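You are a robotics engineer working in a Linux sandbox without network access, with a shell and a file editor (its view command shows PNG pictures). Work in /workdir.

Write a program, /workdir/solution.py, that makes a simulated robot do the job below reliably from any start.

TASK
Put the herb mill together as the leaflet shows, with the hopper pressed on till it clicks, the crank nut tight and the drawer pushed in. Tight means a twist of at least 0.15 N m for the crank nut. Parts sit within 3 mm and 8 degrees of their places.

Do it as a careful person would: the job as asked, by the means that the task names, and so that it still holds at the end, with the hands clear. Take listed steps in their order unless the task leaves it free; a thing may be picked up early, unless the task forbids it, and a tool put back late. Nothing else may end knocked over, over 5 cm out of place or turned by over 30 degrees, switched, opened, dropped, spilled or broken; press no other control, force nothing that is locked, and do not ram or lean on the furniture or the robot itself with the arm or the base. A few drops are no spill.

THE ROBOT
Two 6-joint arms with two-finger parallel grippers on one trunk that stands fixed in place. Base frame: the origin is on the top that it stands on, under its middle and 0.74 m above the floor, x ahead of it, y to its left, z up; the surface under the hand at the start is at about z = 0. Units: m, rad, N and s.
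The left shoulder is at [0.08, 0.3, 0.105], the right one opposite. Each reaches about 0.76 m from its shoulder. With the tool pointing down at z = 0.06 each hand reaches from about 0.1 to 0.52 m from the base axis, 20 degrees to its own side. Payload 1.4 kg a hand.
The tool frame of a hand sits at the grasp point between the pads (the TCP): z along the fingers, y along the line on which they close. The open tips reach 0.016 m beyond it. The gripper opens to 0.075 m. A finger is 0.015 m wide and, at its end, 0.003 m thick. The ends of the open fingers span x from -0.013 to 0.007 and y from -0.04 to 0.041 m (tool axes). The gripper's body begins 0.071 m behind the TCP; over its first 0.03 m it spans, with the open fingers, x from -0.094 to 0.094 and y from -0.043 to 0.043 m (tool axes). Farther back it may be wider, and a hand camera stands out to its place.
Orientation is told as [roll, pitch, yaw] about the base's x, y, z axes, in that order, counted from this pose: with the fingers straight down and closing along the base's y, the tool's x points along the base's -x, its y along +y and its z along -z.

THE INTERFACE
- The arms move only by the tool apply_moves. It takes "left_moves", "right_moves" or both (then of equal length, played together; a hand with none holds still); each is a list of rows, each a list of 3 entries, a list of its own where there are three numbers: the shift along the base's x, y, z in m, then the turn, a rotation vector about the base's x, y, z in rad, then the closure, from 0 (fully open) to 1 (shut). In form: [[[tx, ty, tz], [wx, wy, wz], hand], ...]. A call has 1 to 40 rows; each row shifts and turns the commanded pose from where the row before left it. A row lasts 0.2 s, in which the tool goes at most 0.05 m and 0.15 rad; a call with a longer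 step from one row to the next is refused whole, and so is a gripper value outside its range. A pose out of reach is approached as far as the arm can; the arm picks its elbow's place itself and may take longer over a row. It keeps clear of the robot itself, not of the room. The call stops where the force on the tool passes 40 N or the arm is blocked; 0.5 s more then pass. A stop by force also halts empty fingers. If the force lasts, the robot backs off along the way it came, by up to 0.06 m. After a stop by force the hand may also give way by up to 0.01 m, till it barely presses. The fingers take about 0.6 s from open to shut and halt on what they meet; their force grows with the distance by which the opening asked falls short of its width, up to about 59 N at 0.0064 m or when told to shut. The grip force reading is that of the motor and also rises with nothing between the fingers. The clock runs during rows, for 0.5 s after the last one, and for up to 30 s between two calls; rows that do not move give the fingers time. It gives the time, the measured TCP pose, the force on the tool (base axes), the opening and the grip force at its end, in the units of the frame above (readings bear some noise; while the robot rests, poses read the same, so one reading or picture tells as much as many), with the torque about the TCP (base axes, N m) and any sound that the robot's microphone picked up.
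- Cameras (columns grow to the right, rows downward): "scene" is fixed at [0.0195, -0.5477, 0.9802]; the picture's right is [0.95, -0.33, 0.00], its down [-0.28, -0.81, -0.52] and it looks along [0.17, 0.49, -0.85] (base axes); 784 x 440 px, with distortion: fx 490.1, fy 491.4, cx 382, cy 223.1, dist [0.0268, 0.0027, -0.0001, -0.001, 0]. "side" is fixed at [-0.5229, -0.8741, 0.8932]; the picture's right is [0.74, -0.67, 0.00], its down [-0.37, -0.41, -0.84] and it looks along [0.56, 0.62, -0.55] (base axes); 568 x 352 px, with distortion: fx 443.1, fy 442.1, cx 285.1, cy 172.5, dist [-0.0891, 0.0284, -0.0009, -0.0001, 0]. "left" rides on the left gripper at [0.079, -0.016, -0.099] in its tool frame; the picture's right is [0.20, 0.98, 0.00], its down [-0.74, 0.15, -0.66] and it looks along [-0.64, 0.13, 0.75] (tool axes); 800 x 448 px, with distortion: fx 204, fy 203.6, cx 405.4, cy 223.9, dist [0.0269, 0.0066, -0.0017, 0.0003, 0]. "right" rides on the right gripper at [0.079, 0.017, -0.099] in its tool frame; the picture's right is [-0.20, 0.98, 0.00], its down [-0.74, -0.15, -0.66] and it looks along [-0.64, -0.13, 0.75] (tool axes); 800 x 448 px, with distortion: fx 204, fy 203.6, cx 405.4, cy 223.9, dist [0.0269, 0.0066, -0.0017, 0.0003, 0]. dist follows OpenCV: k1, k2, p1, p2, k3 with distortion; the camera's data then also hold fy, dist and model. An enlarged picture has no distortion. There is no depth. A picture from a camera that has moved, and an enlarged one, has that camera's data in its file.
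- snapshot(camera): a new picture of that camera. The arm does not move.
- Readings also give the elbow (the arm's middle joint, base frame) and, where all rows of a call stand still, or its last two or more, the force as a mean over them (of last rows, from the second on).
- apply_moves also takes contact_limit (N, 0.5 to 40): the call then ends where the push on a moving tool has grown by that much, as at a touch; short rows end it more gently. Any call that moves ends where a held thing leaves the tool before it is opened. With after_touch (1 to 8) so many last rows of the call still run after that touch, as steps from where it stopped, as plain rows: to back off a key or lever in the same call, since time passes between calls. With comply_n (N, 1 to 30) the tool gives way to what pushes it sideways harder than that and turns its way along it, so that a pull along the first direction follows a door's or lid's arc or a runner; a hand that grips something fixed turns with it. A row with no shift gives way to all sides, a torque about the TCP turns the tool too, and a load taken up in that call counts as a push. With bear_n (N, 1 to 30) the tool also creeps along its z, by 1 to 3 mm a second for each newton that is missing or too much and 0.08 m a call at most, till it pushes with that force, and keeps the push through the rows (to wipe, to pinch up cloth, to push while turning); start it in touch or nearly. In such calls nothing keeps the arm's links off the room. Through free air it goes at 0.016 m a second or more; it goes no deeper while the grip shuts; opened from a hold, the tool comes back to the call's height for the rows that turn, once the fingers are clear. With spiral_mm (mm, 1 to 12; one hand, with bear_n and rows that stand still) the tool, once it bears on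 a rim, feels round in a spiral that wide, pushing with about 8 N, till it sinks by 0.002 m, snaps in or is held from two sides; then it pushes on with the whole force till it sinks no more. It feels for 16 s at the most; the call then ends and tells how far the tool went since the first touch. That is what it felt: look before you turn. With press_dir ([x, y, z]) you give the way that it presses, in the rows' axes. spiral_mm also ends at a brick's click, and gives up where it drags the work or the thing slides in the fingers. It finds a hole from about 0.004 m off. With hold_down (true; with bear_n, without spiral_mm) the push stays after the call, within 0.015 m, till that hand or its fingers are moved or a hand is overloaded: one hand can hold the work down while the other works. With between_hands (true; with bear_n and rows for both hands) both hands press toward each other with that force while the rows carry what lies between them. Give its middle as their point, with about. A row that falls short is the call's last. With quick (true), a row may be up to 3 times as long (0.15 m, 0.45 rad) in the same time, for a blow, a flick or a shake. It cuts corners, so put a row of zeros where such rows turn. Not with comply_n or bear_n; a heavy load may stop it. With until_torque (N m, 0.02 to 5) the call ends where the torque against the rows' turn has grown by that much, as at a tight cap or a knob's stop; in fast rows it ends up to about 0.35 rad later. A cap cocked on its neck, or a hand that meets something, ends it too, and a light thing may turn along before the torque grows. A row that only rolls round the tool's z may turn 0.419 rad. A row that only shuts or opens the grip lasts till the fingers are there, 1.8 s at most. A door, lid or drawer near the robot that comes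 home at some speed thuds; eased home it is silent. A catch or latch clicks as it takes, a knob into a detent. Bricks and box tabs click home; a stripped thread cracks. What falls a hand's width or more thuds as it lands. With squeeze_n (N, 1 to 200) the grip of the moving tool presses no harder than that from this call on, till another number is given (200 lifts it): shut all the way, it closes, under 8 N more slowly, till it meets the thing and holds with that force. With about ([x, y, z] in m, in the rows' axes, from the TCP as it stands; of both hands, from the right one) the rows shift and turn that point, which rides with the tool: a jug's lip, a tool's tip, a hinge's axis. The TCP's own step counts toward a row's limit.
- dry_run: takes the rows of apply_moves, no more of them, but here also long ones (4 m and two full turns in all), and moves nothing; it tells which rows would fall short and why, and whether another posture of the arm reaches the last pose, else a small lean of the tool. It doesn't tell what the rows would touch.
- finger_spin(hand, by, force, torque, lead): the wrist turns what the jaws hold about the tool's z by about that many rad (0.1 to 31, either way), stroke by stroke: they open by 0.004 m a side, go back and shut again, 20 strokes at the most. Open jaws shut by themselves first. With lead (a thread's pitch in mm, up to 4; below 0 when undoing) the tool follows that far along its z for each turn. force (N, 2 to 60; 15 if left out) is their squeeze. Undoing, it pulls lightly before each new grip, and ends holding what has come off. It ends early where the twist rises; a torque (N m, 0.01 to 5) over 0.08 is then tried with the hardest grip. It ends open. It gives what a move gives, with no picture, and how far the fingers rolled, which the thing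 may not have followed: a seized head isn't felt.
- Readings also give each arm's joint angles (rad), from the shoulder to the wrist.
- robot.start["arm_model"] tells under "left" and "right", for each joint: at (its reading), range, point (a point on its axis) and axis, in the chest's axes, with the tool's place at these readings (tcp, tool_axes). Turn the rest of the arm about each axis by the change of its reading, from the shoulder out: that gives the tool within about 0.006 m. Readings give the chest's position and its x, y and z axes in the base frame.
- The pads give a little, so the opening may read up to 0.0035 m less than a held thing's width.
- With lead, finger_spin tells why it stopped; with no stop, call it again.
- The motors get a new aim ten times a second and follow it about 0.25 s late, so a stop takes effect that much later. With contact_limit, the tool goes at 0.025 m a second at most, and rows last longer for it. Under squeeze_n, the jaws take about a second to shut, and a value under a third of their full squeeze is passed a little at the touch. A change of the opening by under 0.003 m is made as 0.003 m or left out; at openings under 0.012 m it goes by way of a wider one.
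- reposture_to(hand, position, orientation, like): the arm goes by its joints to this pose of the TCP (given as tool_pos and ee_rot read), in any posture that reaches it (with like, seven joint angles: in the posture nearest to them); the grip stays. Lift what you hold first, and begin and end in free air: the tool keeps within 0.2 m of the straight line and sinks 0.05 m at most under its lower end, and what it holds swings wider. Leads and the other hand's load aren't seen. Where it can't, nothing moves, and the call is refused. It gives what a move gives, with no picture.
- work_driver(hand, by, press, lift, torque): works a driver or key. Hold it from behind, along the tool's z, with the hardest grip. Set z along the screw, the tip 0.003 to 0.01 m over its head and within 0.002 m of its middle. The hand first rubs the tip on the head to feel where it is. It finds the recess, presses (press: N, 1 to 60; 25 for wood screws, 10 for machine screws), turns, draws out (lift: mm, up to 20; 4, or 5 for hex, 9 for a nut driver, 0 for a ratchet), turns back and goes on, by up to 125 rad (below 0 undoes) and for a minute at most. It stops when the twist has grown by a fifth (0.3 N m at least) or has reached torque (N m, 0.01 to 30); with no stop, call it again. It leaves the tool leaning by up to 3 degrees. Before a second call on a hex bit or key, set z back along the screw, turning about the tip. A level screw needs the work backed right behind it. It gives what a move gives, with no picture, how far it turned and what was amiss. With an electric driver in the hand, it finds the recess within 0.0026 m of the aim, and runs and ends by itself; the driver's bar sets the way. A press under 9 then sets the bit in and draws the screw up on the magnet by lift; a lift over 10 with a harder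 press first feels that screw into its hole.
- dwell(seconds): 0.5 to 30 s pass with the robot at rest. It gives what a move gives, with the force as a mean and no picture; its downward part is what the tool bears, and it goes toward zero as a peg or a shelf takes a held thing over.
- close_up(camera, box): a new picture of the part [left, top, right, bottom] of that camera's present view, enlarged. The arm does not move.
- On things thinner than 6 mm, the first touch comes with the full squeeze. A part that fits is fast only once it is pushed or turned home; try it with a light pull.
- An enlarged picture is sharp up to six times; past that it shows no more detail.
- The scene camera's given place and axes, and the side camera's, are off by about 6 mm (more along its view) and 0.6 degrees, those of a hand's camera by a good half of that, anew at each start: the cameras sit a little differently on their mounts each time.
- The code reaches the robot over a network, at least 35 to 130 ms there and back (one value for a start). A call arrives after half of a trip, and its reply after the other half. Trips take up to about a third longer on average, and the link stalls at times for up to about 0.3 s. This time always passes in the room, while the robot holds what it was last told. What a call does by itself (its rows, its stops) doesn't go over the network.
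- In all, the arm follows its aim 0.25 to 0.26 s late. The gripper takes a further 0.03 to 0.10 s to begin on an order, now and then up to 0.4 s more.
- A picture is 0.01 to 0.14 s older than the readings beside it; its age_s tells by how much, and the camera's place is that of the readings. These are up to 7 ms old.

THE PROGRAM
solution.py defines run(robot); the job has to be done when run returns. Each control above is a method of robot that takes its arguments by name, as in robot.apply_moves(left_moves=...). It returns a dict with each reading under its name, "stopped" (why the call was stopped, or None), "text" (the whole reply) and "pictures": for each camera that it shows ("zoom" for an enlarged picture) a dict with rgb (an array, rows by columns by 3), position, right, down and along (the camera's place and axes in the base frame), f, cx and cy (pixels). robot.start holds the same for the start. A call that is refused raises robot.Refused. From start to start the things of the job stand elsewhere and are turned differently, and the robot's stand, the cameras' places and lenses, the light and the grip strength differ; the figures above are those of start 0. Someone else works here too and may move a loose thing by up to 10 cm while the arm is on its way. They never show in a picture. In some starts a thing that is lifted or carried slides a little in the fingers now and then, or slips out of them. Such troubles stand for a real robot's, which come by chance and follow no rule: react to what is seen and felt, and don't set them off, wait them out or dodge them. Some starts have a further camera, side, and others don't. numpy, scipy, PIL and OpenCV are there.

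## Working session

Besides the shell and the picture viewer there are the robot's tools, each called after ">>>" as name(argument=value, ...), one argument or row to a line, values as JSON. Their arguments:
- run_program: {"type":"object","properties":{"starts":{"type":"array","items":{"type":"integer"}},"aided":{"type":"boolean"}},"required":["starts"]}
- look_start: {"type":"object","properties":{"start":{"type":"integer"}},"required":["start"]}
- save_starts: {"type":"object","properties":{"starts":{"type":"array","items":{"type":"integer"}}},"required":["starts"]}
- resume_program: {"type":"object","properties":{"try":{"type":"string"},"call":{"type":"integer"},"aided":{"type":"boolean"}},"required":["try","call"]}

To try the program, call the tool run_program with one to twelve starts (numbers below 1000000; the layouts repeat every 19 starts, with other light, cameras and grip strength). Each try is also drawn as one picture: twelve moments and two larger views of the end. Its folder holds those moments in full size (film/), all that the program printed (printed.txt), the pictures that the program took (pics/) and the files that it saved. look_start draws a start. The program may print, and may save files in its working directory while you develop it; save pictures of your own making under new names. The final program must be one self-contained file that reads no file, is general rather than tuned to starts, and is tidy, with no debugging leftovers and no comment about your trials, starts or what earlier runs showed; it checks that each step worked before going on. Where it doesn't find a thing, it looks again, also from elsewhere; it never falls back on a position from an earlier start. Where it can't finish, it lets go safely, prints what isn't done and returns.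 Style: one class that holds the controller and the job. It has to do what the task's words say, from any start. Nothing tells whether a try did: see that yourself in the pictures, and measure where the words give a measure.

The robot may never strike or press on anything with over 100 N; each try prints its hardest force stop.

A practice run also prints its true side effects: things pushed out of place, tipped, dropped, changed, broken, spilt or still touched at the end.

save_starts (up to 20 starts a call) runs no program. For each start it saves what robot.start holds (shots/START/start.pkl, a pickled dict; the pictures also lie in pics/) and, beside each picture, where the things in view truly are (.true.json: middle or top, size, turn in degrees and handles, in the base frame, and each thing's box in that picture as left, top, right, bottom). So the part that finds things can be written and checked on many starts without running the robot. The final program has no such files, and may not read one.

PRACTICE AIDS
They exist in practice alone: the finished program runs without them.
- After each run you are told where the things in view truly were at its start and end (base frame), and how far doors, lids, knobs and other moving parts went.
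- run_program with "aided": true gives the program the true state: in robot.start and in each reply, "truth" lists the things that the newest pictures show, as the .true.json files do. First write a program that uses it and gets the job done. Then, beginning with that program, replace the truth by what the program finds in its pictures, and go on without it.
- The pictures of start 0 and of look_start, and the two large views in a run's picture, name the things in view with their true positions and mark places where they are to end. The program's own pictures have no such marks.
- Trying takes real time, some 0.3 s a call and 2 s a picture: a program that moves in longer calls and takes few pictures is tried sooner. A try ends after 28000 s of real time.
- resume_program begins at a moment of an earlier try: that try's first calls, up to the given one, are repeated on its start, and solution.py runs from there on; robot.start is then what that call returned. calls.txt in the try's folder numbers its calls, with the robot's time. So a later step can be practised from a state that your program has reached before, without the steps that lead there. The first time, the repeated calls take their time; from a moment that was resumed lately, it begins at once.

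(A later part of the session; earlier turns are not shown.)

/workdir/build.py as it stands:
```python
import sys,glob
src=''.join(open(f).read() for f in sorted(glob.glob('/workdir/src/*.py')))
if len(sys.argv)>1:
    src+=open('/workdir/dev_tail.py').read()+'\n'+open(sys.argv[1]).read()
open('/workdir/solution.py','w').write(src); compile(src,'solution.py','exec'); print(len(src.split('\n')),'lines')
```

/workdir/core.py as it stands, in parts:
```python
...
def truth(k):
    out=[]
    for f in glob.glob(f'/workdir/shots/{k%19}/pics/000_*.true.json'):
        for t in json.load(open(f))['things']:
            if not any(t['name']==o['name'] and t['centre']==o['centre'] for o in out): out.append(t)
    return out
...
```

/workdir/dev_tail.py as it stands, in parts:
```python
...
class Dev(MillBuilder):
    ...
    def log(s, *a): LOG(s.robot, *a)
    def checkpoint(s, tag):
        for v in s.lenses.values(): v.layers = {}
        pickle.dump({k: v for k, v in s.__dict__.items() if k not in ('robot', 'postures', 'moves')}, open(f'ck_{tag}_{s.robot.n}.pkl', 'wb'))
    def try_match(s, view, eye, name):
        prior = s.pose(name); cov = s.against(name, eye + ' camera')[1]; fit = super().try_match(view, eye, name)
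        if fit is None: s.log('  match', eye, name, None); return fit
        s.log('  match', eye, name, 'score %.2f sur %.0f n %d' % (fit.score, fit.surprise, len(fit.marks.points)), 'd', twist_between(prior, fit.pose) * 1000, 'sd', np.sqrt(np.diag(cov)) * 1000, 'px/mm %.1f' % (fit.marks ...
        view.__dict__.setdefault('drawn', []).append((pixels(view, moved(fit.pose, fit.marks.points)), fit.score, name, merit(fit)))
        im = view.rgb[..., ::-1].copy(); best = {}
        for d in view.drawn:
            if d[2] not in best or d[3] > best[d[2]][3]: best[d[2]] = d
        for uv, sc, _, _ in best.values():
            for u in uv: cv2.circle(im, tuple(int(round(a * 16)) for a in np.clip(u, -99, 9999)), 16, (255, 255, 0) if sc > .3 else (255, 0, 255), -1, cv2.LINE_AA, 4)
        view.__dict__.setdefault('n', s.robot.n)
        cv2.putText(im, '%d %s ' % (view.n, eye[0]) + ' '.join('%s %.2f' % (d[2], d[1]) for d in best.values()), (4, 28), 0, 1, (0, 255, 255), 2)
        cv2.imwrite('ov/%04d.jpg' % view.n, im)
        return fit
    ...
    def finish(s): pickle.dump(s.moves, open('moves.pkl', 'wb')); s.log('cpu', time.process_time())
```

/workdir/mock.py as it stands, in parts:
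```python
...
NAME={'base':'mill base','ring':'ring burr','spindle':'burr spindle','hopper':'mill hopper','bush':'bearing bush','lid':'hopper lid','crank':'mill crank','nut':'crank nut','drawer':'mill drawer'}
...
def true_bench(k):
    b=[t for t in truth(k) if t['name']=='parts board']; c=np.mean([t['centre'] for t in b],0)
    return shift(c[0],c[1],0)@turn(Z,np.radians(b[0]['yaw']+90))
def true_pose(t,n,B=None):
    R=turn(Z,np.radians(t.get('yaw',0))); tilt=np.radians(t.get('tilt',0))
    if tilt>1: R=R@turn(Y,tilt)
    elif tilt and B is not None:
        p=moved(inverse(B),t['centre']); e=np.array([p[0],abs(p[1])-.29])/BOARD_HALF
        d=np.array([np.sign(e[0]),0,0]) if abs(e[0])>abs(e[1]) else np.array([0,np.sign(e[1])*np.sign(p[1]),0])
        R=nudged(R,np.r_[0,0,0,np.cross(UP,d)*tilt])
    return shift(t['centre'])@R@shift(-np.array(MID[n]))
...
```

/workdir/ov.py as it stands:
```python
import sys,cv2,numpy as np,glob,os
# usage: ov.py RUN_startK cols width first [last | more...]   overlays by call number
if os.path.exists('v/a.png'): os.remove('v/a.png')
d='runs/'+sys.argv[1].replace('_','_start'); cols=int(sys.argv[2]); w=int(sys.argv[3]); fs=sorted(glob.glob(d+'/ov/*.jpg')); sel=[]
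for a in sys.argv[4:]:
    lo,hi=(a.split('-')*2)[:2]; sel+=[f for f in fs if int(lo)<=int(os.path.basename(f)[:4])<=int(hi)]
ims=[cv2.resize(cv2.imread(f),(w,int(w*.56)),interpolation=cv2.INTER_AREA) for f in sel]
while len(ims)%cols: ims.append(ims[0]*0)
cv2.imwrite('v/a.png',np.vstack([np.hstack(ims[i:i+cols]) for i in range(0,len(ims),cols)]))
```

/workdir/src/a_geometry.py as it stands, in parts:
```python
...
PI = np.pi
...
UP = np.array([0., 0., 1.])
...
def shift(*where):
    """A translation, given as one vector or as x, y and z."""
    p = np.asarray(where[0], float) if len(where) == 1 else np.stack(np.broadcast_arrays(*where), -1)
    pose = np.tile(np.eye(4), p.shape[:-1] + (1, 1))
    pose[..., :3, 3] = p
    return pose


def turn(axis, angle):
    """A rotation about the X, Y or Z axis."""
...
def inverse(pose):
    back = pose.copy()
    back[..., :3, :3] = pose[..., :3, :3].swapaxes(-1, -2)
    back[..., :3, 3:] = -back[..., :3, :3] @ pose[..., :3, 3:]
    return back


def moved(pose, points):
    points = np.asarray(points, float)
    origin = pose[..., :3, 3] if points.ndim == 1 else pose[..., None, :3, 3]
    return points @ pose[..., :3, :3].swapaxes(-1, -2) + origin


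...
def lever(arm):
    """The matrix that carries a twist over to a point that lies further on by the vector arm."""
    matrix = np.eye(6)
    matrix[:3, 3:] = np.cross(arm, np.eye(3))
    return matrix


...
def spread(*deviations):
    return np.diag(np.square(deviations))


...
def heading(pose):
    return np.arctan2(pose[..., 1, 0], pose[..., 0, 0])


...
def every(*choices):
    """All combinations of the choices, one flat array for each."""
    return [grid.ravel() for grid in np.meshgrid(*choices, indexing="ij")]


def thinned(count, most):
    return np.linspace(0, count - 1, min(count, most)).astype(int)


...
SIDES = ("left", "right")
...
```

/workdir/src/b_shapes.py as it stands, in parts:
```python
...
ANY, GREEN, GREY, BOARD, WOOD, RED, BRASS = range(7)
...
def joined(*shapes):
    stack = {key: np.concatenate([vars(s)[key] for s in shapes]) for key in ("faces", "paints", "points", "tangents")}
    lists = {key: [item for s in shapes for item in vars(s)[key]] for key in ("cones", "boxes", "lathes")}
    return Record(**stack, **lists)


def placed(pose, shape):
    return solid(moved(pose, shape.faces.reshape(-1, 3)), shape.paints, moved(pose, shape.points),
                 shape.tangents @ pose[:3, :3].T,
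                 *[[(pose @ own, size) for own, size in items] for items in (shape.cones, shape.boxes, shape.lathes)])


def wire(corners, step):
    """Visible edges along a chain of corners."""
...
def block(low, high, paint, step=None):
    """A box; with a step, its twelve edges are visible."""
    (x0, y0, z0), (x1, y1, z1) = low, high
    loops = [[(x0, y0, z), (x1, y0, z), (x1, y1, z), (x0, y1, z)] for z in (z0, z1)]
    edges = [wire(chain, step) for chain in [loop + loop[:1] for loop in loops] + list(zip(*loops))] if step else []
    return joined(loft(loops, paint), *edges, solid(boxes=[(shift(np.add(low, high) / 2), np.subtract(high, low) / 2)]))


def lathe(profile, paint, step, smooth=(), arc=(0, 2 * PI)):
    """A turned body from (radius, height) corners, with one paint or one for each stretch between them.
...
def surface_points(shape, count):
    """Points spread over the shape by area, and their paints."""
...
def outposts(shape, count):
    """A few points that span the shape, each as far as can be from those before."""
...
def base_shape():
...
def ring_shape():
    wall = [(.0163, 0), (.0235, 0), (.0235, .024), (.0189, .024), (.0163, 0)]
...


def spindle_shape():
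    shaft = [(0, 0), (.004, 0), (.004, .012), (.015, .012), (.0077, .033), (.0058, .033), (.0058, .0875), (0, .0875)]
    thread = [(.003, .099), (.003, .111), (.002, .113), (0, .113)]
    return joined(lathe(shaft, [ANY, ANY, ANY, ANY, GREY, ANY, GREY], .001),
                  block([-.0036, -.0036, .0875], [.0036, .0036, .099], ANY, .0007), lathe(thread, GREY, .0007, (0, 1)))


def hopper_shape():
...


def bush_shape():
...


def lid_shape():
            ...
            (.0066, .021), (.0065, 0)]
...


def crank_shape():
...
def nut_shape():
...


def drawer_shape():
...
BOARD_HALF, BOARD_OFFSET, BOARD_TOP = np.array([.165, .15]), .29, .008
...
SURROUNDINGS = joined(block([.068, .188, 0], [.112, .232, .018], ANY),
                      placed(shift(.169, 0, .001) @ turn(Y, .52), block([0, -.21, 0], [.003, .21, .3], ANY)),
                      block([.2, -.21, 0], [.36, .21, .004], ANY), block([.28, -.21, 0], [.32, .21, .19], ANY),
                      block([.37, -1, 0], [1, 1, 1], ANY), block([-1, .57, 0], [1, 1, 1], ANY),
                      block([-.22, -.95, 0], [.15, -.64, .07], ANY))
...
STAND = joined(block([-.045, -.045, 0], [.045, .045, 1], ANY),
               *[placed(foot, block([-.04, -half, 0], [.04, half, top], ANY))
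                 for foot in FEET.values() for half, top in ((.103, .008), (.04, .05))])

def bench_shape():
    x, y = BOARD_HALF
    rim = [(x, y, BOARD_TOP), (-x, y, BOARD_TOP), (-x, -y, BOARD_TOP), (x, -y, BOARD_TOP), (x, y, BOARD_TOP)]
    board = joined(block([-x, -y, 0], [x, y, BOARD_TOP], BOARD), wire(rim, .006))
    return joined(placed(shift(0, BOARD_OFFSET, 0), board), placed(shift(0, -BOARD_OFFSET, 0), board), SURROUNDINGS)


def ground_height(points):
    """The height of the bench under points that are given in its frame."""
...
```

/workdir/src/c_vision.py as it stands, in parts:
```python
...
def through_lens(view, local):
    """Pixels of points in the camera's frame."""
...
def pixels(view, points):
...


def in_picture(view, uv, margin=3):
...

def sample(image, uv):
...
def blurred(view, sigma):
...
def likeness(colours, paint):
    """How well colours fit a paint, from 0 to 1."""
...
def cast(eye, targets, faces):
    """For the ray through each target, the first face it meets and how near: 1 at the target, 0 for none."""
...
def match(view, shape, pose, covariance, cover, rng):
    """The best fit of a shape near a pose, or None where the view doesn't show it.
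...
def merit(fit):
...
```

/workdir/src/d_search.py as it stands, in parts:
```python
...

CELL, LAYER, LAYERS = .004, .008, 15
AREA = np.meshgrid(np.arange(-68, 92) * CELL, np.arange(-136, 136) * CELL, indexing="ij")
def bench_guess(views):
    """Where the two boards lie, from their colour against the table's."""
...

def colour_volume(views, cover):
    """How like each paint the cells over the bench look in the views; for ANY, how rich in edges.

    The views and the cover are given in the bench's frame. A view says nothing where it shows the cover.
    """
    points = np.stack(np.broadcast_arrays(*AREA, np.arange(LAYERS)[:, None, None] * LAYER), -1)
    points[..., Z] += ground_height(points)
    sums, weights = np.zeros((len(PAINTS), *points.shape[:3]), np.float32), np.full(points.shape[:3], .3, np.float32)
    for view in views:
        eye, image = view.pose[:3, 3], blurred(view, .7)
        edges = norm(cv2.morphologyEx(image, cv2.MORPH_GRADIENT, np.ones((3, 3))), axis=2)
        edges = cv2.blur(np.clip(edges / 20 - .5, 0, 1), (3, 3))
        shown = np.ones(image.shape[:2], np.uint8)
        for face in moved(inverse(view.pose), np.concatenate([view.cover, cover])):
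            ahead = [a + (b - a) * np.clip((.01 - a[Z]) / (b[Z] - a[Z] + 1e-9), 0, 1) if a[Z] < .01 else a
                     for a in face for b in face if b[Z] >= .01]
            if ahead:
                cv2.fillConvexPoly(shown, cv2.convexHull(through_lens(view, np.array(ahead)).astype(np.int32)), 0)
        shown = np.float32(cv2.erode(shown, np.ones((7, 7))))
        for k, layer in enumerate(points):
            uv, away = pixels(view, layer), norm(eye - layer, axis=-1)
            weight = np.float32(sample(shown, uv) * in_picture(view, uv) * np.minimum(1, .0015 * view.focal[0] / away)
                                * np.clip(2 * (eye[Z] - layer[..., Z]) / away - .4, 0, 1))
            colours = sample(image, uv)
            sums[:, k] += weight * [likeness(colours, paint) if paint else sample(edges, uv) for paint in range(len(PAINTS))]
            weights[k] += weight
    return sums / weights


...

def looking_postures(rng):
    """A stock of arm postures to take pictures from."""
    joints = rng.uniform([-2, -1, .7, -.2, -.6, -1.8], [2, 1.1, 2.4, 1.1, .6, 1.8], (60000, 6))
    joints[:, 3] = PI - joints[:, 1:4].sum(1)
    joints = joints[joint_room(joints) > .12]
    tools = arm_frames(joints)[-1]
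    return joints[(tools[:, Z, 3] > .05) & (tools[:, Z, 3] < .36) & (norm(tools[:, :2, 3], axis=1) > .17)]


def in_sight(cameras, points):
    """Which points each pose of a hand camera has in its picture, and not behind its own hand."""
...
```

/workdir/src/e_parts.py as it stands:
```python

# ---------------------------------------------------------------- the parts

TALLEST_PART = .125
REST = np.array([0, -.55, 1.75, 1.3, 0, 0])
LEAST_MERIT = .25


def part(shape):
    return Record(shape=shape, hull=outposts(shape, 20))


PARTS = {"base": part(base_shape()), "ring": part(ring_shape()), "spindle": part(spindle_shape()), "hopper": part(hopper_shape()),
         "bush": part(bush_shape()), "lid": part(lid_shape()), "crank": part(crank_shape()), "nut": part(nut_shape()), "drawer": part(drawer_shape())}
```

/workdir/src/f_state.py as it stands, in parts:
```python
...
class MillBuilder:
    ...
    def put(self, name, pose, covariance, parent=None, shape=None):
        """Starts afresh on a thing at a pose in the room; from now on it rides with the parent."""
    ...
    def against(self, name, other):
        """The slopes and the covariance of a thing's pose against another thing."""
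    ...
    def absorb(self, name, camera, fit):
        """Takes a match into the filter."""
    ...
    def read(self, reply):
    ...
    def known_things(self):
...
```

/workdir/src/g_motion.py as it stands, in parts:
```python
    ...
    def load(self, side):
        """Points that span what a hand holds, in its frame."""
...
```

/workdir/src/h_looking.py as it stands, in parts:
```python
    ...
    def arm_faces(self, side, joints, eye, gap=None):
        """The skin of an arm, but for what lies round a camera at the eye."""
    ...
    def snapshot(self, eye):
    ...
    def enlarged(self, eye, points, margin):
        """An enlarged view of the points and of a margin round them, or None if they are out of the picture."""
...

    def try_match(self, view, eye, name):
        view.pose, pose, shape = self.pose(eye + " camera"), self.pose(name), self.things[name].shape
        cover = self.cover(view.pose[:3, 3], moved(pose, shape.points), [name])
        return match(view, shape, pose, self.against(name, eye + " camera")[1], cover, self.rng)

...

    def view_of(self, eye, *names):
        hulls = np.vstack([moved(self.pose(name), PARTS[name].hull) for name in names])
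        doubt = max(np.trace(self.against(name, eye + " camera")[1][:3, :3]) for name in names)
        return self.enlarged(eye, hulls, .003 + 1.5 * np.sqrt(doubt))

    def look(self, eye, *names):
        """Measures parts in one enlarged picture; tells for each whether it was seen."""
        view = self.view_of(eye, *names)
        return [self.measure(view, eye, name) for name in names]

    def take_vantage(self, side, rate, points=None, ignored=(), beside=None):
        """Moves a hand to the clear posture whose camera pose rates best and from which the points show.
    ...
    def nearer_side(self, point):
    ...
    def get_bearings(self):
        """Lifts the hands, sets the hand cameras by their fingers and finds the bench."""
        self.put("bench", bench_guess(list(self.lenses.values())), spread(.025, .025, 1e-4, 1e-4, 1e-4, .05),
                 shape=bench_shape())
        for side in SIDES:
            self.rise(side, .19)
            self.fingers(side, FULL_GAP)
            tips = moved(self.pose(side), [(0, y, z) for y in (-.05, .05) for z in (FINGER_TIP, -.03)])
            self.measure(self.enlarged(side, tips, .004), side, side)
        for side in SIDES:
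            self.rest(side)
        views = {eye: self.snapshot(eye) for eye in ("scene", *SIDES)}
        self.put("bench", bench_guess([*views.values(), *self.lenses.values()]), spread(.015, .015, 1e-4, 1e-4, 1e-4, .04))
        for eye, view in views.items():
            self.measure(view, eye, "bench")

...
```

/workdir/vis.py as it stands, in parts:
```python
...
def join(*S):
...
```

```bash
cd /workdir; python3 - <<'E'
def sub(f,a,b,n=1):
    s=open(f).read(); assert a in s,(f,a); open(f,'w').write(s.replace(a,b,n))
s=open('src/d_search.py').read()
a=s.index('def colour_volume'); b=s.index('def looking_postures')
s=s[:a]+'''def blot(view, faces):
    """Marks where faces hide the bench in a view."""
    hidden = np.zeros(view.hidden.shape, np.uint8)
    for face in moved(inverse(view.pose), faces):
        ahead = [a + (b - a) * np.clip((.01 - a[Z]) / (b[Z] - a[Z] + 1e-9), 0, 1) if a[Z] < .01 else a
                 for a in face for b in face if b[Z] >= .01]
        if ahead:
            cv2.fillConvexPoly(hidden, cv2.convexHull(through_lens(view, np.array(ahead)).astype(np.int32)), 1)
    view.hidden = np.maximum(view.hidden, cv2.dilate(hidden, np.ones((7, 7))))


def colour_volume(views, bench, paints, height):
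    """How like each paint the cells over the bench look in the views; for ANY, how rich in edges."""
    points = np.stack(np.broadcast_arrays(*AREA, np.arange(0, height + LAYER, LAYER)[:, None, None]), -1)
    points[..., Z] += ground_height(points)
    sums = {paint: np.zeros(points.shape[:3], np.float32) for paint in paints}
    weights = np.full(points.shape[:3], .3, np.float32)
    for view in views:
        eye, image = view.pose[:3, 3], blurred(view, .7)
        edges = norm(cv2.morphologyEx(image, cv2.MORPH_GRADIENT, np.ones((3, 3))), axis=2)
        for rim in pixels(view, moved(bench, BOARD_RIMS)):
            cv2.polylines(edges, np.stack([rim[:-1], rim[1:]], 1)[in_picture(view, rim[1:])].astype(np.int32), False, 0, 7)
        maps = {paint: likeness(image, paint) for paint in paints} | {ANY: cv2.blur(np.clip(edges / 20 - .5, 0, 1), (3, 3))}
        for k, layer in enumerate(moved(bench, points)):
            uv, away = pixels(view, layer), norm(eye - layer, axis=-1)
            weight = np.float32((1 - sample(view.hidden, uv)) * in_picture(view, uv) * np.minimum(1, .0015 * view.focal[0] / away)
                                * np.clip(2 * (eye[Z] - layer[..., Z]) / away - .4, 0, 1))
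            for paint in paints:
                sums[paint][k] += weight * sample(maps[paint], uv)
            weights[k] += weight
    return {paint: (sums[paint] / weights) ** 1.5 for paint in paints}


def colour_probes(shape):
    """Points on the shape with their paints and a positive weight, and points round it with a negative one."""
    points, paints = surface_points(shape, 300)
    eyes = [(0, 0, 9), (7, 0, 9), (-7, 0, 9), (0, 7, 9), (0, -7, 9)]
    seen = sum(cast(np.array(eye), points, shape.faces)[1] < 1.00005 for eye in eyes)
    keep = np.flatnonzero(seen >= 2)
    keep = keep[thinned(len(keep), 36)]
    around = np.random.default_rng(0).uniform(points.min(0) - [.02, .02, 0], points.max(0) + [.02, .02, 0], (900, 3))
    gaps = cdist(around[:, :2], points[:, :2]).min(1)
    around = around[(gaps > .009) & (gaps < .018)][:36]
    nearest = keep[cdist(around, points[keep]).argmin(1)]
    weights = np.r_[np.full(len(keep), 1 / len(keep)), np.full(len(around), -.8 / len(around))]
    return np.vstack([points[keep], around]), np.r_[paints[keep], paints[nearest]], weights


def sweep(colours, shape):
    """For each cell of the bench, how well the shape fits the colours there at its best heading."""
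    points, paints, weights = colour_probes(shape)
    rows, columns = AREA[0].shape
    pad = int(norm(points[:, :2], axis=1).max() / CELL) + 2
    padded = {paint: np.pad(volume, ((0, 1), (pad, pad), (pad, pad))) for paint, volume in colours.items()}
    best = np.full((rows, columns), -1.)
    for pose in turn(Z, np.arange(24) * PI / 12):
        cells = np.round(moved(pose, points) / [CELL, CELL, LAYER]).astype(int) + [pad, pad, 0]
        best = np.maximum(best, sum(np.float32(weight) * padded[paint][k, i:i + rows, j:j + columns]
                                    for (i, j, k), paint, weight in zip(cells, paints, weights)))
    return best


def likely_places(views, bench, shapes, count):
    """The places on the bench where one of the shapes is likeliest to lie, best first."""
    height = max(shape.faces[..., Z].max() for shape in shapes)
    colours = colour_volume(views, bench, set(shapes[0].paints), height)
    rating, places = np.max([sweep(colours, shape) for shape in shapes], 0), []
    for _ in range(count):
        x, y = (axis.flat[rating.argmax()] for axis in AREA)
        places.append(moved(bench, [x, y, ground_height(np.array([x, y]))]))
        rating[np.hypot(AREA[0] - x, AREA[1] - y) < .03] = -np.inf
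    return places


'''+s[b:]
s=s.replace('CELL, LAYER, LAYERS = .004, .008, 15','CELL, LAYER = .004, .008')
open('src/d_search.py','w').write(s)
sub('src/b_shapes.py','''def bench_shape():
    x, y = BOARD_HALF
    rim = [(x, y, BOARD_TOP), (-x, y, BOARD_TOP), (-x, -y, BOARD_TOP), (x, -y, BOARD_TOP), (x, y, BOARD_TOP)]
    board = joined(block([-x, -y, 0], [x, y, BOARD_TOP], BOARD), wire(rim, .006))
    return joined(placed(shift(0, BOARD_OFFSET, 0), board), placed(shift(0, -BOARD_OFFSET, 0), board), SURROUNDINGS)
''','''def board_shape(offset):
    x, y = BOARD_HALF
    rim = [(x, y, BOARD_TOP), (-x, y, BOARD_TOP), (-x, -y, BOARD_TOP), (x, -y, BOARD_TOP), (x, y, BOARD_TOP)]
    return placed(shift(0, offset, 0), joined(block([-x, -y, 0], [x, y, BOARD_TOP], BOARD), wire(rim, .006)))


BENCH = joined(board_shape(BOARD_OFFSET), board_shape(-BOARD_OFFSET), SURROUNDINGS)
BOARD_RIMS = BENCH.points.reshape(2, -1, 3)
''')
sub('src/b_shapes.py','''    thread = [(.003, .099), (.003, .111), (.002, .113), (0, .113)]
    return joined(lathe(shaft, [ANY, ANY, ANY, ANY, GREY, ANY, GREY], .001),
                  block([-.0036, -.0036, .0875], [.0036, .0036, .099], ANY, .0007), lathe(thread, GREY, .0007, (0, 1)))
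''','''    thread = [(.003, .099), (.003, .111), (.002, .113), (0, .113)]
    return joined(lathe(shaft, [ANY, ANY, ANY, ANY, GREY, ANY, GREY], .001),
                  block([-.0036, -.0036, .0875], [.0036, .0036, .099], ANY), lathe(thread, GREY, .0007, (0, 1)))
''')
open('src/e_parts.py','w').write('''
# ---------------------------------------------------------------- the parts

TALLEST_PART = .125
REST = np.array([0, -.55, 1.75, 1.3, 0, 0])
LEAST_MERIT = .25
ROUND = 24
UPRIGHT, UPSIDE_DOWN, LYING = np.eye(4), turn(Y, PI), turn(Y, PI / 2)


def part(shape, folds, rests):
    """A part: its shape, how many headings round its axis are alike, and the ways in which it can lie."""
    corners = shape.faces.reshape(-1, 3)
    middle = (corners.min(0) + corners.max(0)) / 2
    rests = [shift(0, 0, -moved(rest, corners - middle)[:, Z].min()) @ rest @ shift(-middle) for rest in rests]
    return Record(shape=shape, hull=outposts(shape, 20), middle=middle, size=norm(corners - middle, axis=1).max(),
                  folds=folds, likes=turn(Z, np.arange(folds) * 2 * PI / folds), rests=rests)


PARTS = {
    "base": part(base_shape(), 1, [UPRIGHT]),
    "ring": part(ring_shape(), 2, [UPRIGHT, UPSIDE_DOWN, turn(X, PI / 2)]),
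    "spindle": part(spindle_shape(), ROUND, [UPRIGHT, turn(Y, 1.693)]),
    "hopper": part(hopper_shape(), ROUND, [UPRIGHT, UPSIDE_DOWN, turn(Y, 1.35)]),
    "bush": part(bush_shape(), ROUND, [UPRIGHT, UPSIDE_DOWN, LYING]),
    "lid": part(lid_shape(), ROUND, [UPRIGHT, UPSIDE_DOWN]),
    "crank": part(crank_shape(), 1, [UPRIGHT, turn(X, PI / 2), turn(X, -PI / 2)]),
    "nut": part(nut_shape(), ROUND, [UPRIGHT, UPSIDE_DOWN, LYING]),
    "drawer": part(drawer_shape(), 1, [UPRIGHT]),
}
SEARCH_ORDER = ("base", "drawer", "hopper", "lid", "crank", "ring", "nut", "bush", "spindle")
LOOKALIKES = {"hopper": ["lid"], "lid": ["hopper"], "nut": ["bush"], "bush": ["nut"]}


def first_guesses(part):
    """Poses over the origin to match a part from, each with the doubt in its heading."""
    for rest in part.rests:
        folds = part.folds if abs(rest[Z, Z]) > .99 else 1
        if folds == ROUND:
            yield rest, .001
        else:
            yield from ((turn(Z, angle) @ rest, .2) for angle in np.arange(0, 2 * PI / folds - .01, PI / 6))
''')
s=open('src/h_looking.py').read()
a=s.index('    def try_match'); b=s.index('    def view_of')
s=s[:a]+'''    def try_match(self, view, name):
        camera, pose, shape = view.eye + " camera", self.pose(name), self.things[name].shape
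        view.pose = self.pose(camera)
        cover = self.cover(view.pose[:3, 3], moved(pose, shape.points), [name])
        return match(view, shape, pose, self.against(name, camera)[1], cover, self.rng)

    def measure(self, view, name):
        """Matches a thing in a view; tells whether it is there, and if so, takes that into the filter."""
        fit = self.try_match(view, name) if view else None
        if merit(fit) > LEAST_MERIT:
            self.absorb(name, view.eye + " camera", fit)
        return merit(fit) > LEAST_MERIT

'''+s[b:]
s=s.replace('self.measure(view, eye, name)','self.measure(view, name)').replace('self.measure(self.enlarged(side, tips, .004), side, side)','self.measure(self.enlarged(side, tips, .004), side)')
s=s.replace('''spread(.025, .025, 1e-4, 1e-4, 1e-4, .05),
                 shape=bench_shape())''','spread(.025, .025, 1e-4, 1e-4, 1e-4, .05), shape=BENCH)')
a=s.index('        views = {eye: self.snapshot')
s=s[:a]+'''        views = [self.snapshot(eye) for eye in ("scene", *SIDES)]
        self.put("bench", bench_guess([*views, *self.lenses.values()]), spread(.015, .015, 1e-4, 1e-4, 1e-4, .04))
        for view in views:
            self.measure(view, "bench")

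    def scan(self, places, count):
        """Takes wide pictures that cover the places, and marks in them what the known things hide."""
        views, seen = [], np.zeros(len(places))

        def quality(cameras):
            rays = (cameras[:, None, :3, 3] - places).astype(np.float32)
            away = norm(rays, axis=2)
            return in_sight(cameras, places) * np.clip(rays[..., Z] / away * 2 - .6, 0, 1) * np.minimum(1, .3 / away)

        def worth(cameras):
            fresh = cdist(cameras[:, :3, 3], [view.pose[:3, 3] for view in views] + [np.zeros(3)]).min(1) > .08
            return (quality(cameras) @ (np.exp(-2 * seen) * (.3 + own))) ** 3 * fresh

        def note(eye):
            view = self.snapshot(eye)
            self.measure(view, "bench")
            view.pose, view.hidden, view.layers = self.pose(eye + " camera"), np.zeros(view.rgb.shape[:2], np.float32), {}
            faces = [self.arm_faces(side, self.things[side].joints, view.pose[:3, 3]) for side in SIDES]
            faces += [moved(self.pose(name), self.things[name].shape.faces) for name in self.known_things() if name != "bench"]
            blot(view, np.concatenate([*faces, STAND.faces, moved(self.pose("bench"), SURROUNDINGS.faces)]))
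            views.append(view)

        for side in SIDES:
            own = np.array([self.nearer_side(place) == side for place in places])
            for _ in range(round(count * own.mean())):
                if self.take_vantage(side, worth):
                    note(side)
                    seen += quality(self.pose(side + " camera")[None])[0]
            self.rest(side)
        note("scene")
        return views

    def forget(self, name):
        if name in self.things:
            self.things[name].shape = self.things[name].parent = None

    def suppose(self, name, pose, heading_doubt=.001, place_doubt=.008):
        """Enters a part that lies about so, maybe aslant on a board's edge."""
        carry = lever(-pose[:3, :3] @ PARTS[name].middle)
        doubt = spread(place_doubt, place_doubt, .003, .08, .08, heading_doubt)
        self.put(name, pose, carry @ doubt @ carry.T, shape=PARTS[name].shape)

    def identify(self, place, names):
        """Looks at a place from two sides, and enters and names the part that lies there, if any."""
        side = self.nearer_side(place)
        height = moved(PARTS[names[0]].rests[0], PARTS[names[0]].middle)[Z]
        points = place + height * UP + .6 * PARTS[names[0]].size * np.vstack([np.eye(3), -np.eye(3)[:2]])
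        if not self.face(side, points) or not (view := self.enlarged(side, points, .4 * PARTS[names[0]].size + .015)):
            return None
        trials = []
        for name in names:
            for pose, doubt in first_guesses(PARTS[name]):
                self.suppose(name, shift(place) @ pose, doubt)
                trials.append((self.try_match(view, name), name, shift(place) @ pose, doubt))
            self.forget(name)
        fit, name, pose, doubt = max(trials, key=lambda trial: merit(trial[0]))
        if merit(fit) < LEAST_MERIT:
            return None
        self.suppose(name, pose, doubt)
        self.absorb(name, side + " camera", fit)
        if self.face(side, points, [name], across=view.pose[:3, 3]) and self.look(side, name)[0]:
            return name
        self.forget(name)
        return None

    def search(self, places, count):
        """Scans the places for the parts that aren't known."""
        views = self.scan(places, count)
        for name in SEARCH_ORDER:
            if name not in self.known_things():
                shapes = [placed(rest, PARTS[name].shape) for rest in PARTS[name].rests]
                for place in likely_places(views, self.pose("bench"), shapes, 4):
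                    found = self.identify(place, [name] + [n for n in LOOKALIKES.get(name, []) if n not in self.known_things()])
                    for view in views if found else ():
                        blot(view, moved(self.pose(found), PARTS[found].shape.faces))
                    if found == name:
                        break
'''
open('src/h_looking.py','w').write(s)
s=open('dev_tail.py').read()
s=s.replace('def try_match(s, view, eye, name):\n        prior','def try_match(s, view, name):\n        eye = view.eye; prior').replace('super().try_match(view, eye, name)','super().try_match(view, name)')
open('dev_tail.py','w').write(s)
E
cat > t_sweep.py <<'E'
from mock import *
def views_of(d,B):
    out=[]
    for rgb,o in pickle.load(open(d+'/views.pkl','rb')):
        v=Record(**o); v.rgb=rgb; v.image=np.sqrt(rgb.astype(np.float32)+4)*16; v.hidden=np.zeros(rgb.shape[:2],np.float32); blot(v,np.concatenate([v.cover,SURROUNDINGS.faces])); out.append(v)
    return out
for d in sys.argv[1:]:
    k=int(d.split('start')[-1]); B=true_bench(k); V=views_of(d,B); tr={t['name']:t for t in truth(k)}
    P={n:inverse(B)@true_pose(tr[NAME[n]],n,B) for n in PARTS}; t0=time.time()
    for n in SEARCH_ORDER:
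        pl=likely_places(V,np.eye(4),[placed(r,PARTS[n].shape) for r in PARTS[n].rests],4); want=moved(P[n],PARTS[n].middle)
        e=[norm((p-want)[:2])*1000 for p in pl]; print(n[:3],np.argmin(e),'%.0f'%min(e),end=' | ')
        for v in V: blot(v,moved(P[n],PARTS[n].shape.faces))
    print(k,'%.1fs'%(time.time()-t0))
E
python3 t_sweep.py runs/011*
```

```text
bas 0 15 | dra 0 3 | hop 0 4 | lid 0 6 | cra 0 3 | rin 0 2 | nut 0 2 | bus 0 2 | spi 0 3 | 10 4.5s
bas 0 1 | dra 0 5 | hop 0 1 | lid 0 6 | cra 0 3 | rin 0 3 | nut 0 2 | bus 0 5 | spi 0 3 | 14 4.6s
bas 0 5 | dra 0 3 | hop 0 4 | lid 0 3 | cra 0 1 | rin 0 2 | nut 1 4 | bus 0 2 | spi 0 3 | 19 4.8s
bas 0 3 | dra 0 5 | hop 0 4 | lid 0 6 | cra 0 5 | rin 0 3 | nut 0 5 | bus 0 2 | spi 0 4 | 25 4.8s
bas 0 13 | dra 0 2 | hop 0 1 | lid 0 9 | cra 0 4 | rin 0 3 | nut 0 4 | bus 0 4 | spi 1 34 | 27 4.7s
bas 0 11 | dra 3 17 | hop 0 2 | lid 0 2 | cra 0 3 | rin 0 5 | nut 1 6 | bus 0 2 | spi 0 1 | 32 3.8s
```

```bash
cd /workdir; cat >> dev_tail.py <<'E'
    def err(s, name):
        t = s.robot.truth.get(NAME[name])
        if not t or name not in s.known_things(): return '?'
        P = s.pose(name); e = (moved(P, PARTS[name].middle) - t['centre']) * 1000
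        return '%s tilt %.0f/%s yaw %.0f/%s' % (e, np.degrees(np.arccos(np.clip(P[2, 2], -1, 1))), t.get('tilt'), np.degrees(heading(P)), t.get('yaw'))
    def identify(s, place, names):
        s.quiet = []; r = super().identify(place, names); q, s.quiet = s.quiet, None
        s.log('IDENT', names, place * 1000, '->', r, s.err(r) if r else '', ' '.join('%s:%.2f' % (n, m) for m, n in sorted(q, reverse=True)[:1] + [max((m, n) for m, n in q if n == k) for k in {n for m, n in q}] + q[-1:]))
        return r
NAME={'base':'mill base','ring':'ring burr','spindle':'burr spindle','hopper':'mill hopper','bush':'bearing bush','lid':'hopper lid','crank':'mill crank','nut':'crank nut','drawer':'mill drawer'}
E
python3 - <<'E'
s=open('/workdir/dev_tail.py').read()
s=s.replace("""        if fit is None: s.log('  match', eye, name, None); return fit
        s.log(""","""        quiet = getattr(s, 'quiet', None)
        if quiet is not None: quiet.append((merit(fit), '%s%+.0f' % (name, prior[2, 2])))
        if fit is None: s.log('  match', eye, name, None); return fit
        if quiet is None: s.log(""")
s=s.replace("""        for uv, sc, _, _ in best.values():""","""        if quiet is not None: best = {0: max(best.values(), key=lambda d: d[3])}
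        for uv, sc, _, _ in best.values():""")
s=s.replace("s.quiet = []; r = super().identify(place, names); q, s.quiet = s.quiet, None","s.quiet = [(-1, '-')]; r = super().identify(place, names); q, s.quiet = s.quiet, None")
open('/workdir/dev_tail.py','w').write(s)
E
cat > exp/e1.py <<'E'
def run(robot):
    b=Dev(robot)
    try:
        b.get_bearings()
        x,y=every(np.arange(-.22,.34,.06),np.arange(-.48,.49,.06)); keep=(x<.17)|(np.abs(y)>.2)
        places=moved(b.pose('bench'),np.c_[x,y,0*x][keep])
        b.search(places,8)
        for s in SIDES: b.rest(s)
        b.checkpoint('found')
        for n in PARTS: print(n,b.err(n))
    finally: b.finish()
E
python3 build.py exp/e1.py
```

```text
1411 lines
```

>>> run_program(
  starts=[0,2,5,10],
  aided=true,
)

```text
start 0: the program ran to its end; ended at 143 s after 68 calls; force stops 0; side effects: none; picture: runs/012_start0/film.png
truly, at the start (base frame, m): mill base middle [0.356, -0.025, 0.035], turned -60.0 degrees; ring burr middle [0.2, 0.041, 0.012], turned -126.0 degrees; burr spindle middle [0.13, 0.167, 0.056], turned 5.0 degrees; bearing bush middle [0.327, -0.212, 0.018], turned -63.0 degrees; hopper lid middle [0.378, -0.376, 0.019], turned 75.0 degrees; mill crank middle [0.145, -0.132, 0.017], turned 58.0 degrees; mill drawer middle [0.37, 0.364, 0.027], turned 150.0 degrees; mill hopper middle [0.253, 0.221, 0.038], turned -71.0 degrees; crank nut middle [0.293, -0.415, 0.015], turned -161.0 degrees; parts board middle [0.316, 0.277, 0.009], turned -90.0 degrees; parts board middle [0.318, -0.303, 0.004], turned -90.0 degrees; leaflet middle [0.578, -0.012, 0.133], turned -90.0 degrees
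truly, at the end (base frame, m): mill base middle [0.356, -0.025, 0.035], turned -60.0 degrees; ring burr middle [0.2, 0.041, 0.012], turned -126.0 degrees; burr spindle middle [0.13, 0.167, 0.056], turned 5.0 degrees; bearing bush middle [0.327, -0.212, 0.018], turned -63.0 degrees; hopper lid middle [0.378, -0.376, 0.019], turned 75.0 degrees; mill crank middle [0.145, -0.132, 0.017], turned 58.0 degrees; mill drawer middle [0.37, 0.364, 0.027], turned 150.0 degrees; mill hopper middle [0.253, 0.221, 0.038], turned -71.0 degrees; crank nut middle [0.293, -0.415, 0.015], turned -161.0 degrees; parts board middle [0.318, -0.303, 0.004], turned -90.0 degrees; parts board middle [0.316, 0.277, 0.009], turned -90.0 degrees
base [-1.2 -3.1  0.1] tilt 0/0 yaw -61/-60.0
ring [ 3.  -2.3  1.7] tilt 0/0 yaw 95/-126.0
spindle [ 2.8 -0.9  1.9] tilt 0/0 yaw -0/5.0
hopper [ 2.8 -2.8  2.9] tilt 0/0 yaw -0/-71.0
bush [-4.5 -3.6  2.2] tilt 1/0 yaw -0/-63.0
lid [-4.2 -2.3  2.8] tilt 0/0 yaw -0/75.0
crank [-1.  -0.1 -2.2] tilt 1/0 yaw 57/58.0
nut [-4.3 -2.9  1.6] tilt 1/0 yaw -0/-161.0
drawer [ 1.7 -2.6 -1.2] tilt 0/0 yaw 149/150.0

start 2: the program ran to its end; ended at 148 s after 68 calls; force stops 0; side effects: none; picture: runs/012_start2/film.png
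truly, at the start (base frame, m): mill base middle [0.346, 0.087, 0.035], turned 36.0 degrees; ring burr middle [0.457, 0.361, 0.02], turned -65.0 degrees; burr spindle middle [0.359, 0.298, 0.064], turned 156.0 degrees; bearing bush middle [0.401, -0.38, 0.012], turned 175.0 degrees; hopper lid middle [0.397, -0.098, 0.019], turned -113.0 degrees; mill crank middle [0.225, -0.311, 0.025], turned -104.0 degrees; mill drawer middle [0.178, 0.382, 0.026], turned -1.0 degrees; mill hopper middle [0.441, 0.484, 0.038], turned 123.0 degrees; crank nut middle [0.473, -0.237, 0.015], turned 134.0 degrees; parts board middle [0.35, 0.372, 0.009], turned -91.0 degrees; parts board middle [0.344, -0.208, 0.004], turned -91.0 degrees; leaflet middle [0.608, 0.079, 0.133], turned -91.0 degrees; washing tub middle [0.296, -0.685, 0.03], turned -90.0 degrees; tea towel middle [0.279, -0.704, 0.028], its own corners [[0.287, -0.605, 0.009], [0.387, -0.648, 0.005], [0.343, -0.704, 0.035], [0.163, -0.696, 0.005]], 17% lying open
truly, at the end (base frame, m): mill base middle [0.346, 0.087, 0.035], turned 36.0 degrees; ring burr middle [0.457, 0.361, 0.02], turned -65.0 degrees; burr spindle middle [0.359, 0.298, 0.064], turned 156.0 degrees; bearing bush middle [0.401, -0.38, 0.012], turned 175.0 degrees; hopper lid middle [0.397, -0.098, 0.019], turned -113.0 degrees; mill crank middle [0.225, -0.311, 0.025], turned -104.0 degrees; mill drawer middle [0.178, 0.382, 0.026], turned -1.0 degrees; mill hopper middle [0.441, 0.484, 0.038], turned 123.0 degrees; crank nut middle [0.473, -0.237, 0.015], turned 134.0 degrees; parts board middle [0.35, 0.372, 0.009], turned -91.0 degrees; parts board middle [0.344, -0.208, 0.004], turned -91.0 degrees; leaflet middle [0.608, 0.079, 0.133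], turned -91.0 degrees
base [-6.6  0.7 -0.9] tilt 1/0 yaw 36/36.0
ring [-9.8  2.8  0.9] tilt 0/0 yaw 115/-65.0
spindle [-9.8  0.7  3.1] tilt 0/0 yaw -0/156.0
hopper [-11.    0.5   2.2] tilt 1/0 yaw -0/123.0
bush [-8.1  1.8  0.8] tilt 89/90 yaw -129/175.0
lid [-12.    1.5   1.6] tilt 0/0 yaw 0/-113.0
crank [-6.4  1.1 -3.5] tilt 1/0 yaw -105/-104.0
nut [-8.9  2.6  0.9] tilt 1/0 yaw -0/134.0
drawer [-9.1  2.5 -1.5] tilt 10/10 yaw -1/-1.0

start 5: the program ran to its end; ended at 154 s after 77 calls; force stops 0; side effects: none; picture: runs/012_start5/film.png
truly, at the start (base frame, m): mill base middle [0.307, 0.004, 0.035], turned 94.0 degrees; ring burr middle [0.503, 0.291, 0.02], turned -15.0 degrees; burr spindle middle [0.376, 0.155, 0.064], turned -49.0 degrees; bearing bush middle [0.535, -0.29, 0.01], turned 85.0 degrees; hopper lid middle [0.359, -0.237, 0.019], turned 11.0 degrees; mill crank middle [0.215, -0.291, 0.025], turned -25.0 degrees; mill drawer middle [0.303, 0.323, 0.027], turned -157.0 degrees; mill hopper middle [0.562, 0.38, 0.036], turned 91.0 degrees; crank nut middle [0.194, -0.19, 0.015], turned -97.0 degrees; parts board middle [0.375, 0.285, 0.009], turned -94.0 degrees; parts board middle [0.332, -0.293, 0.004], turned -94.0 degrees; leaflet middle [0.614, -0.023, 0.133], turned -94.0 degrees
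truly, at the end (base frame, m): mill base middle [0.307, 0.004, 0.035], turned 94.0 degrees; ring burr middle [0.503, 0.291, 0.02], turned -15.0 degrees; burr spindle middle [0.376, 0.155, 0.064], turned -49.0 degrees; bearing bush middle [0.535, -0.29, 0.01], turned 85.0 degrees; hopper lid middle [0.359, -0.237, 0.019], turned 11.0 degrees; mill crank middle [0.215, -0.291, 0.025], turned -25.0 degrees; mill drawer middle [0.303, 0.323, 0.027], turned -157.0 degrees; mill hopper middle [0.562, 0.38, 0.036], turned 91.0 degrees; crank nut middle [0.194, -0.19, 0.015], turned -97.0 degrees; parts board middle [0.332, -0.293, 0.004], turned -94.0 degrees; parts board middle [0.375, 0.285, 0.009], turned -94.0 degrees
base [10.8  0.8 -0.5] tilt 0/0 yaw 94/94.0
ring [11.6  2.5 -0.2] tilt 0/0 yaw 152/-15.0
spindle [9.  1.3 1.1] tilt 1/0 yaw 0/-49.0
hopper [ 9.5  2.6 -0.5] tilt 10/10 yaw 0/91.0
bush ?
lid [9.  2.5 3.7] tilt 0/0 yaw -0/11.0
crank [11.2  2.4 -2.2] tilt 1/0 yaw -25/-25.0
nut [ 353.  -100.3  -10.1] tilt 1/0 yaw 0/-97.0
drawer [11.9  1.9 -1.1] tilt 0/0 yaw -157/-157.0

start 10: the program ran to its end; ended at 141 s after 68 calls; force stops 0; side effects: none; picture: runs/012_start10/film.png
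truly, at the start (base frame, m): mill base middle [0.31, -0.113, 0.035], turned -165.0 degrees; ring burr middle [0.345, 0.063, 0.02], turned -71.0 degrees; burr spindle middle [0.616, 0.122, 0.01], turned 127.0 degrees; bearing bush middle [0.4, -0.526, 0.018], turned -90.0 degrees; hopper lid middle [0.433, -0.289, 0.019], turned 138.0 degrees; mill crank middle [0.239, -0.392, 0.025], turned 12.0 degrees; mill drawer middle [0.244, 0.265, 0.027], turned -54.0 degrees; mill hopper middle [0.525, 0.264, 0.038], turned -168.0 degrees; crank nut middle [0.325, -0.278, 0.015], turned -38.0 degrees; parts board middle [0.376, 0.162, 0.009], turned -91.0 degrees; parts board middle [0.364, -0.418, 0.004], turned -91.0 degrees; leaflet middle [0.631, -0.133, 0.133], turned -91.0 degrees
truly, at the end (base frame, m): mill base middle [0.31, -0.113, 0.035], turned -165.0 degrees; ring burr middle [0.345, 0.063, 0.02], turned -71.0 degrees; burr spindle middle [0.616, 0.122, 0.01], turned 127.0 degrees; bearing bush middle [0.4, -0.526, 0.018], turned -90.0 degrees; hopper lid middle [0.433, -0.289, 0.019], turned 138.0 degrees; mill crank middle [0.239, -0.392, 0.025], turned 12.0 degrees; mill drawer middle [0.244, 0.265, 0.027], turned -54.0 degrees; mill hopper middle [0.525, 0.264, 0.038], turned -168.0 degrees; crank nut middle [0.325, -0.278, 0.015], turned -38.0 degrees; parts board middle [0.364, -0.418, 0.004], turned -91.0 degrees; parts board middle [0.376, 0.162, 0.009], turned -91.0 degrees; leaflet middle [0.631, -0.133, 0.133], turned -91.0 degrees
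base [6.4 0.2 0. ] tilt 0/0 yaw -165/-165.0
ring [ 6. -1.  0.] tilt 0/0 yaw 108/-71.0
spindle [ 3.8 -2.   1.2] tilt 96/97 yaw -175/127.0
hopper [ 6.3 -1.5  2.6] tilt 0/0 yaw -0/-168.0
bush [ 4.1 -3.5  3.1] tilt 0/0 yaw -0/-90.0
lid [ 7.5 -2.3  2.8] tilt 0/0 yaw -0/138.0
crank [ 8.  -3.  -0.6] tilt 1/0 yaw 11/12.0
nut [ 5.  -2.   2.5] tilt 1/0 yaw -0/-38.0
drawer [ 7.9 -0.9 -1.2] tilt 1/0 yaw -54/-54.0
```

```bash
cd /workdir; grep -h -E "IDENT|cpu" runs/012_start{5,0}/log.txt | cut -c1-200; python3 ov.py 012_5 4 450 25-999
```

```text
  34   68.1 IDENT ['base'] [309.2   5.6   0. ] -> base [9.7 0.3 0.6] tilt 0/0 yaw 94/94.0 base+1:0.50 -:-1.00 base+1:0.50 base+1:0.37
  38   79.6 IDENT ['drawer'] [312.4 330.3   8. ] -> drawer [10.9  1.5 -0.8] tilt 1/0 yaw -157/-157.0 drawer+1:0.66 drawer+1:0.66 -:-1.00 drawer+1:0.66
  42   88.3 IDENT ['hopper', 'lid'] [576.5 383.5   0. ] -> hopper [ 9.7  2.  -0.4] tilt 10/10 yaw 0/91.0 hopper+1:0.54 hopper+1:0.54 hopper-1:0.22 hopper+0:0.27 lid+1:0.14 -:-1.00 lid-1:0.20 hopper+1:
  46   93.2 IDENT ['lid'] [ 366.5 -234.5    8. ] -> lid [8.3 2.4 3.9] tilt 0/0 yaw -0/11.0 lid+1:0.64 lid+1:0.64 -:-1.00 lid-1:0.48 lid+1:0.56
  50  102.4 IDENT ['crank'] [ 225.7 -287.8    8. ] -> crank [11.3  2.1 -1.9] tilt 1/0 yaw -25/-25.0 crank+1:0.56 crank+1:0.56 crank+0:0.27 -:-1.00 crank+1:0.56
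  54  111.5 IDENT ['ring'] [514.9 295.9   8. ] -> ring [11.6  2.4 -0.1] tilt 0/0 yaw 152/-15.0 ring+1:0.67 ring+1:0.67 ring-1:0.46 -:-1.00 ring+0:0.30 ring+1:0.67
  58  119.5 IDENT ['nut', 'bush'] [ 543.5 -287.6   -0. ] -> nut [ 352.8 -100.    -9.9] tilt 1/0 yaw 0/-97.0 nut+1:0.58 bush-1:0.56 bush+1:0.49 nut-1:0.52 bush+0:0.41 -:-1.00 nut+1:0.58 nut+0:0.43 nut+
  62  127.2 IDENT ['bush'] [ 205.8 -186.1    8. ] -> None  bush+1:0.31 bush-1:0.20 bush+1:0.31 bush+0:0.25 -:-1.00 bush+1:0.15
  64  129.8 IDENT ['bush'] [381.1 173.9   8. ] -> None  bush+0:0.15 bush-1:0.05 bush+1:0.07 bush+0:0.15 -:-1.00 bush+0:0.04
  66  133.2 IDENT ['bush'] [266.6  90.2  -0. ] -> None  bush+0:0.07 bush-1:0.04 bush+1:0.06 bush+0:0.07 -:-1.00 bush+0:0.05
  67  133.2 IDENT ['bush'] [ 278.8 -283.8    8. ] -> None  bush+0:0.15 bush-1:0.11 bush+1:0.15 bush+0:0.15 -:-1.00 bush+0:0.05
  69  137.6 IDENT ['spindle'] [ 245.  -201.2    8. ] -> None  spindle-0:0.14 spindle+1:-0.05 spindle-0:0.14 -:-1.00 spindle-0:0.12
  71  139.3 IDENT ['spindle'] [ 200.3 -209.9    8. ] -> None  spindle-0:0.22 spindle+1:0.15 spindle-0:0.22 -:-1.00 spindle-0:0.07
  75  147.1 IDENT ['spindle'] [388.  157.2   8. ] -> spindle [9.  1.3 1.1] tilt 1/0 yaw 0/-49.0 spindle+1:0.58 spindle+1:0.58 spindle-0:0.21 -:-1.00 spindle+1:0.54
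  77  153.6 cpu 21.845916589
  34   61.5 IDENT ['base'] [360.4 -35.8   0. ] -> base [-0.7 -3.2  0.4] tilt 0/0 yaw -61/-60.0 base+1:0.53 base+1:0.53 -:-1.00 base+1:0.44
  38   68.9 IDENT ['drawer'] [375.9 358.5   8. ] -> drawer [ 3.4 -3.3 -1.1] tilt 0/0 yaw 149/150.0 drawer+1:0.74 -:-1.00 drawer+1:0.74 drawer+1:0.67
  42   76.8 IDENT ['hopper', 'lid'] [255.1 218.9   8. ] -> hopper [ 2.7 -3.2  2.8] tilt 0/0 yaw -0/-71.0 hopper+1:0.56 hopper+1:0.56 lid+1:0.17 -:-1.00 hopper-1:0.22 lid-1:0.21 hopper+0:0.26 hopper+1:
  46   88.6 IDENT ['lid'] [ 375.  -377.2    8. ] -> lid [-4.  -3.1  3.3] tilt 0/0 yaw 0/75.0 lid+1:0.64 lid-1:0.48 -:-1.00 lid+1:0.64 lid+1:0.49
  50  100.0 IDENT ['crank'] [ 144.8 -139.7   -0. ] -> crank [-0.9 -0.1 -1.6] tilt 1/0 yaw 57/58.0 crank+1:0.56 crank+0:0.33 -:-1.00 crank+1:0.56 crank+1:0.42
  54  109.0 IDENT ['ring'] [202.   39.4  -0. ] -> ring [ 2.8 -2.9  1.7] tilt 0/0 yaw 95/-126.0 ring+1:0.69 ring-1:0.44 -:-1.00 ring+0:0.40 ring+1:0.69 ring+1:0.65
  58  119.0 IDENT ['nut', 'bush'] [ 291.2 -417.1    8. ] -> nut [-4.1 -3.3  1.4] tilt 1/0 yaw -0/-161.0 nut+1:0.56 bush+0:0.32 nut-1:0.30 -:-1.00 nut+1:0.56 bush+1:0.31 nut+0:0.40 bush-1:0.17 nut+1:0.
  62  126.9 IDENT ['bush'] [ 324.7 -213.2    8. ] -> bush [-4.3 -3.8  2.2] tilt 1/0 yaw -0/-63.0 bush+1:0.52 bush+0:0.30 -:-1.00 bush+1:0.52 bush-1:0.21 bush+1:0.52
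  66  135.9 IDENT ['spindle'] [131.  168.1  -0. ] -> spindle [ 2.8 -0.9  1.9] tilt 0/0 yaw -0/5.0 spindle+1:0.69 -:-1.00 spindle-0:0.28 spindle+1:0.69 spindle+1:0.59
  68  142.7 cpu 18.593035029
```

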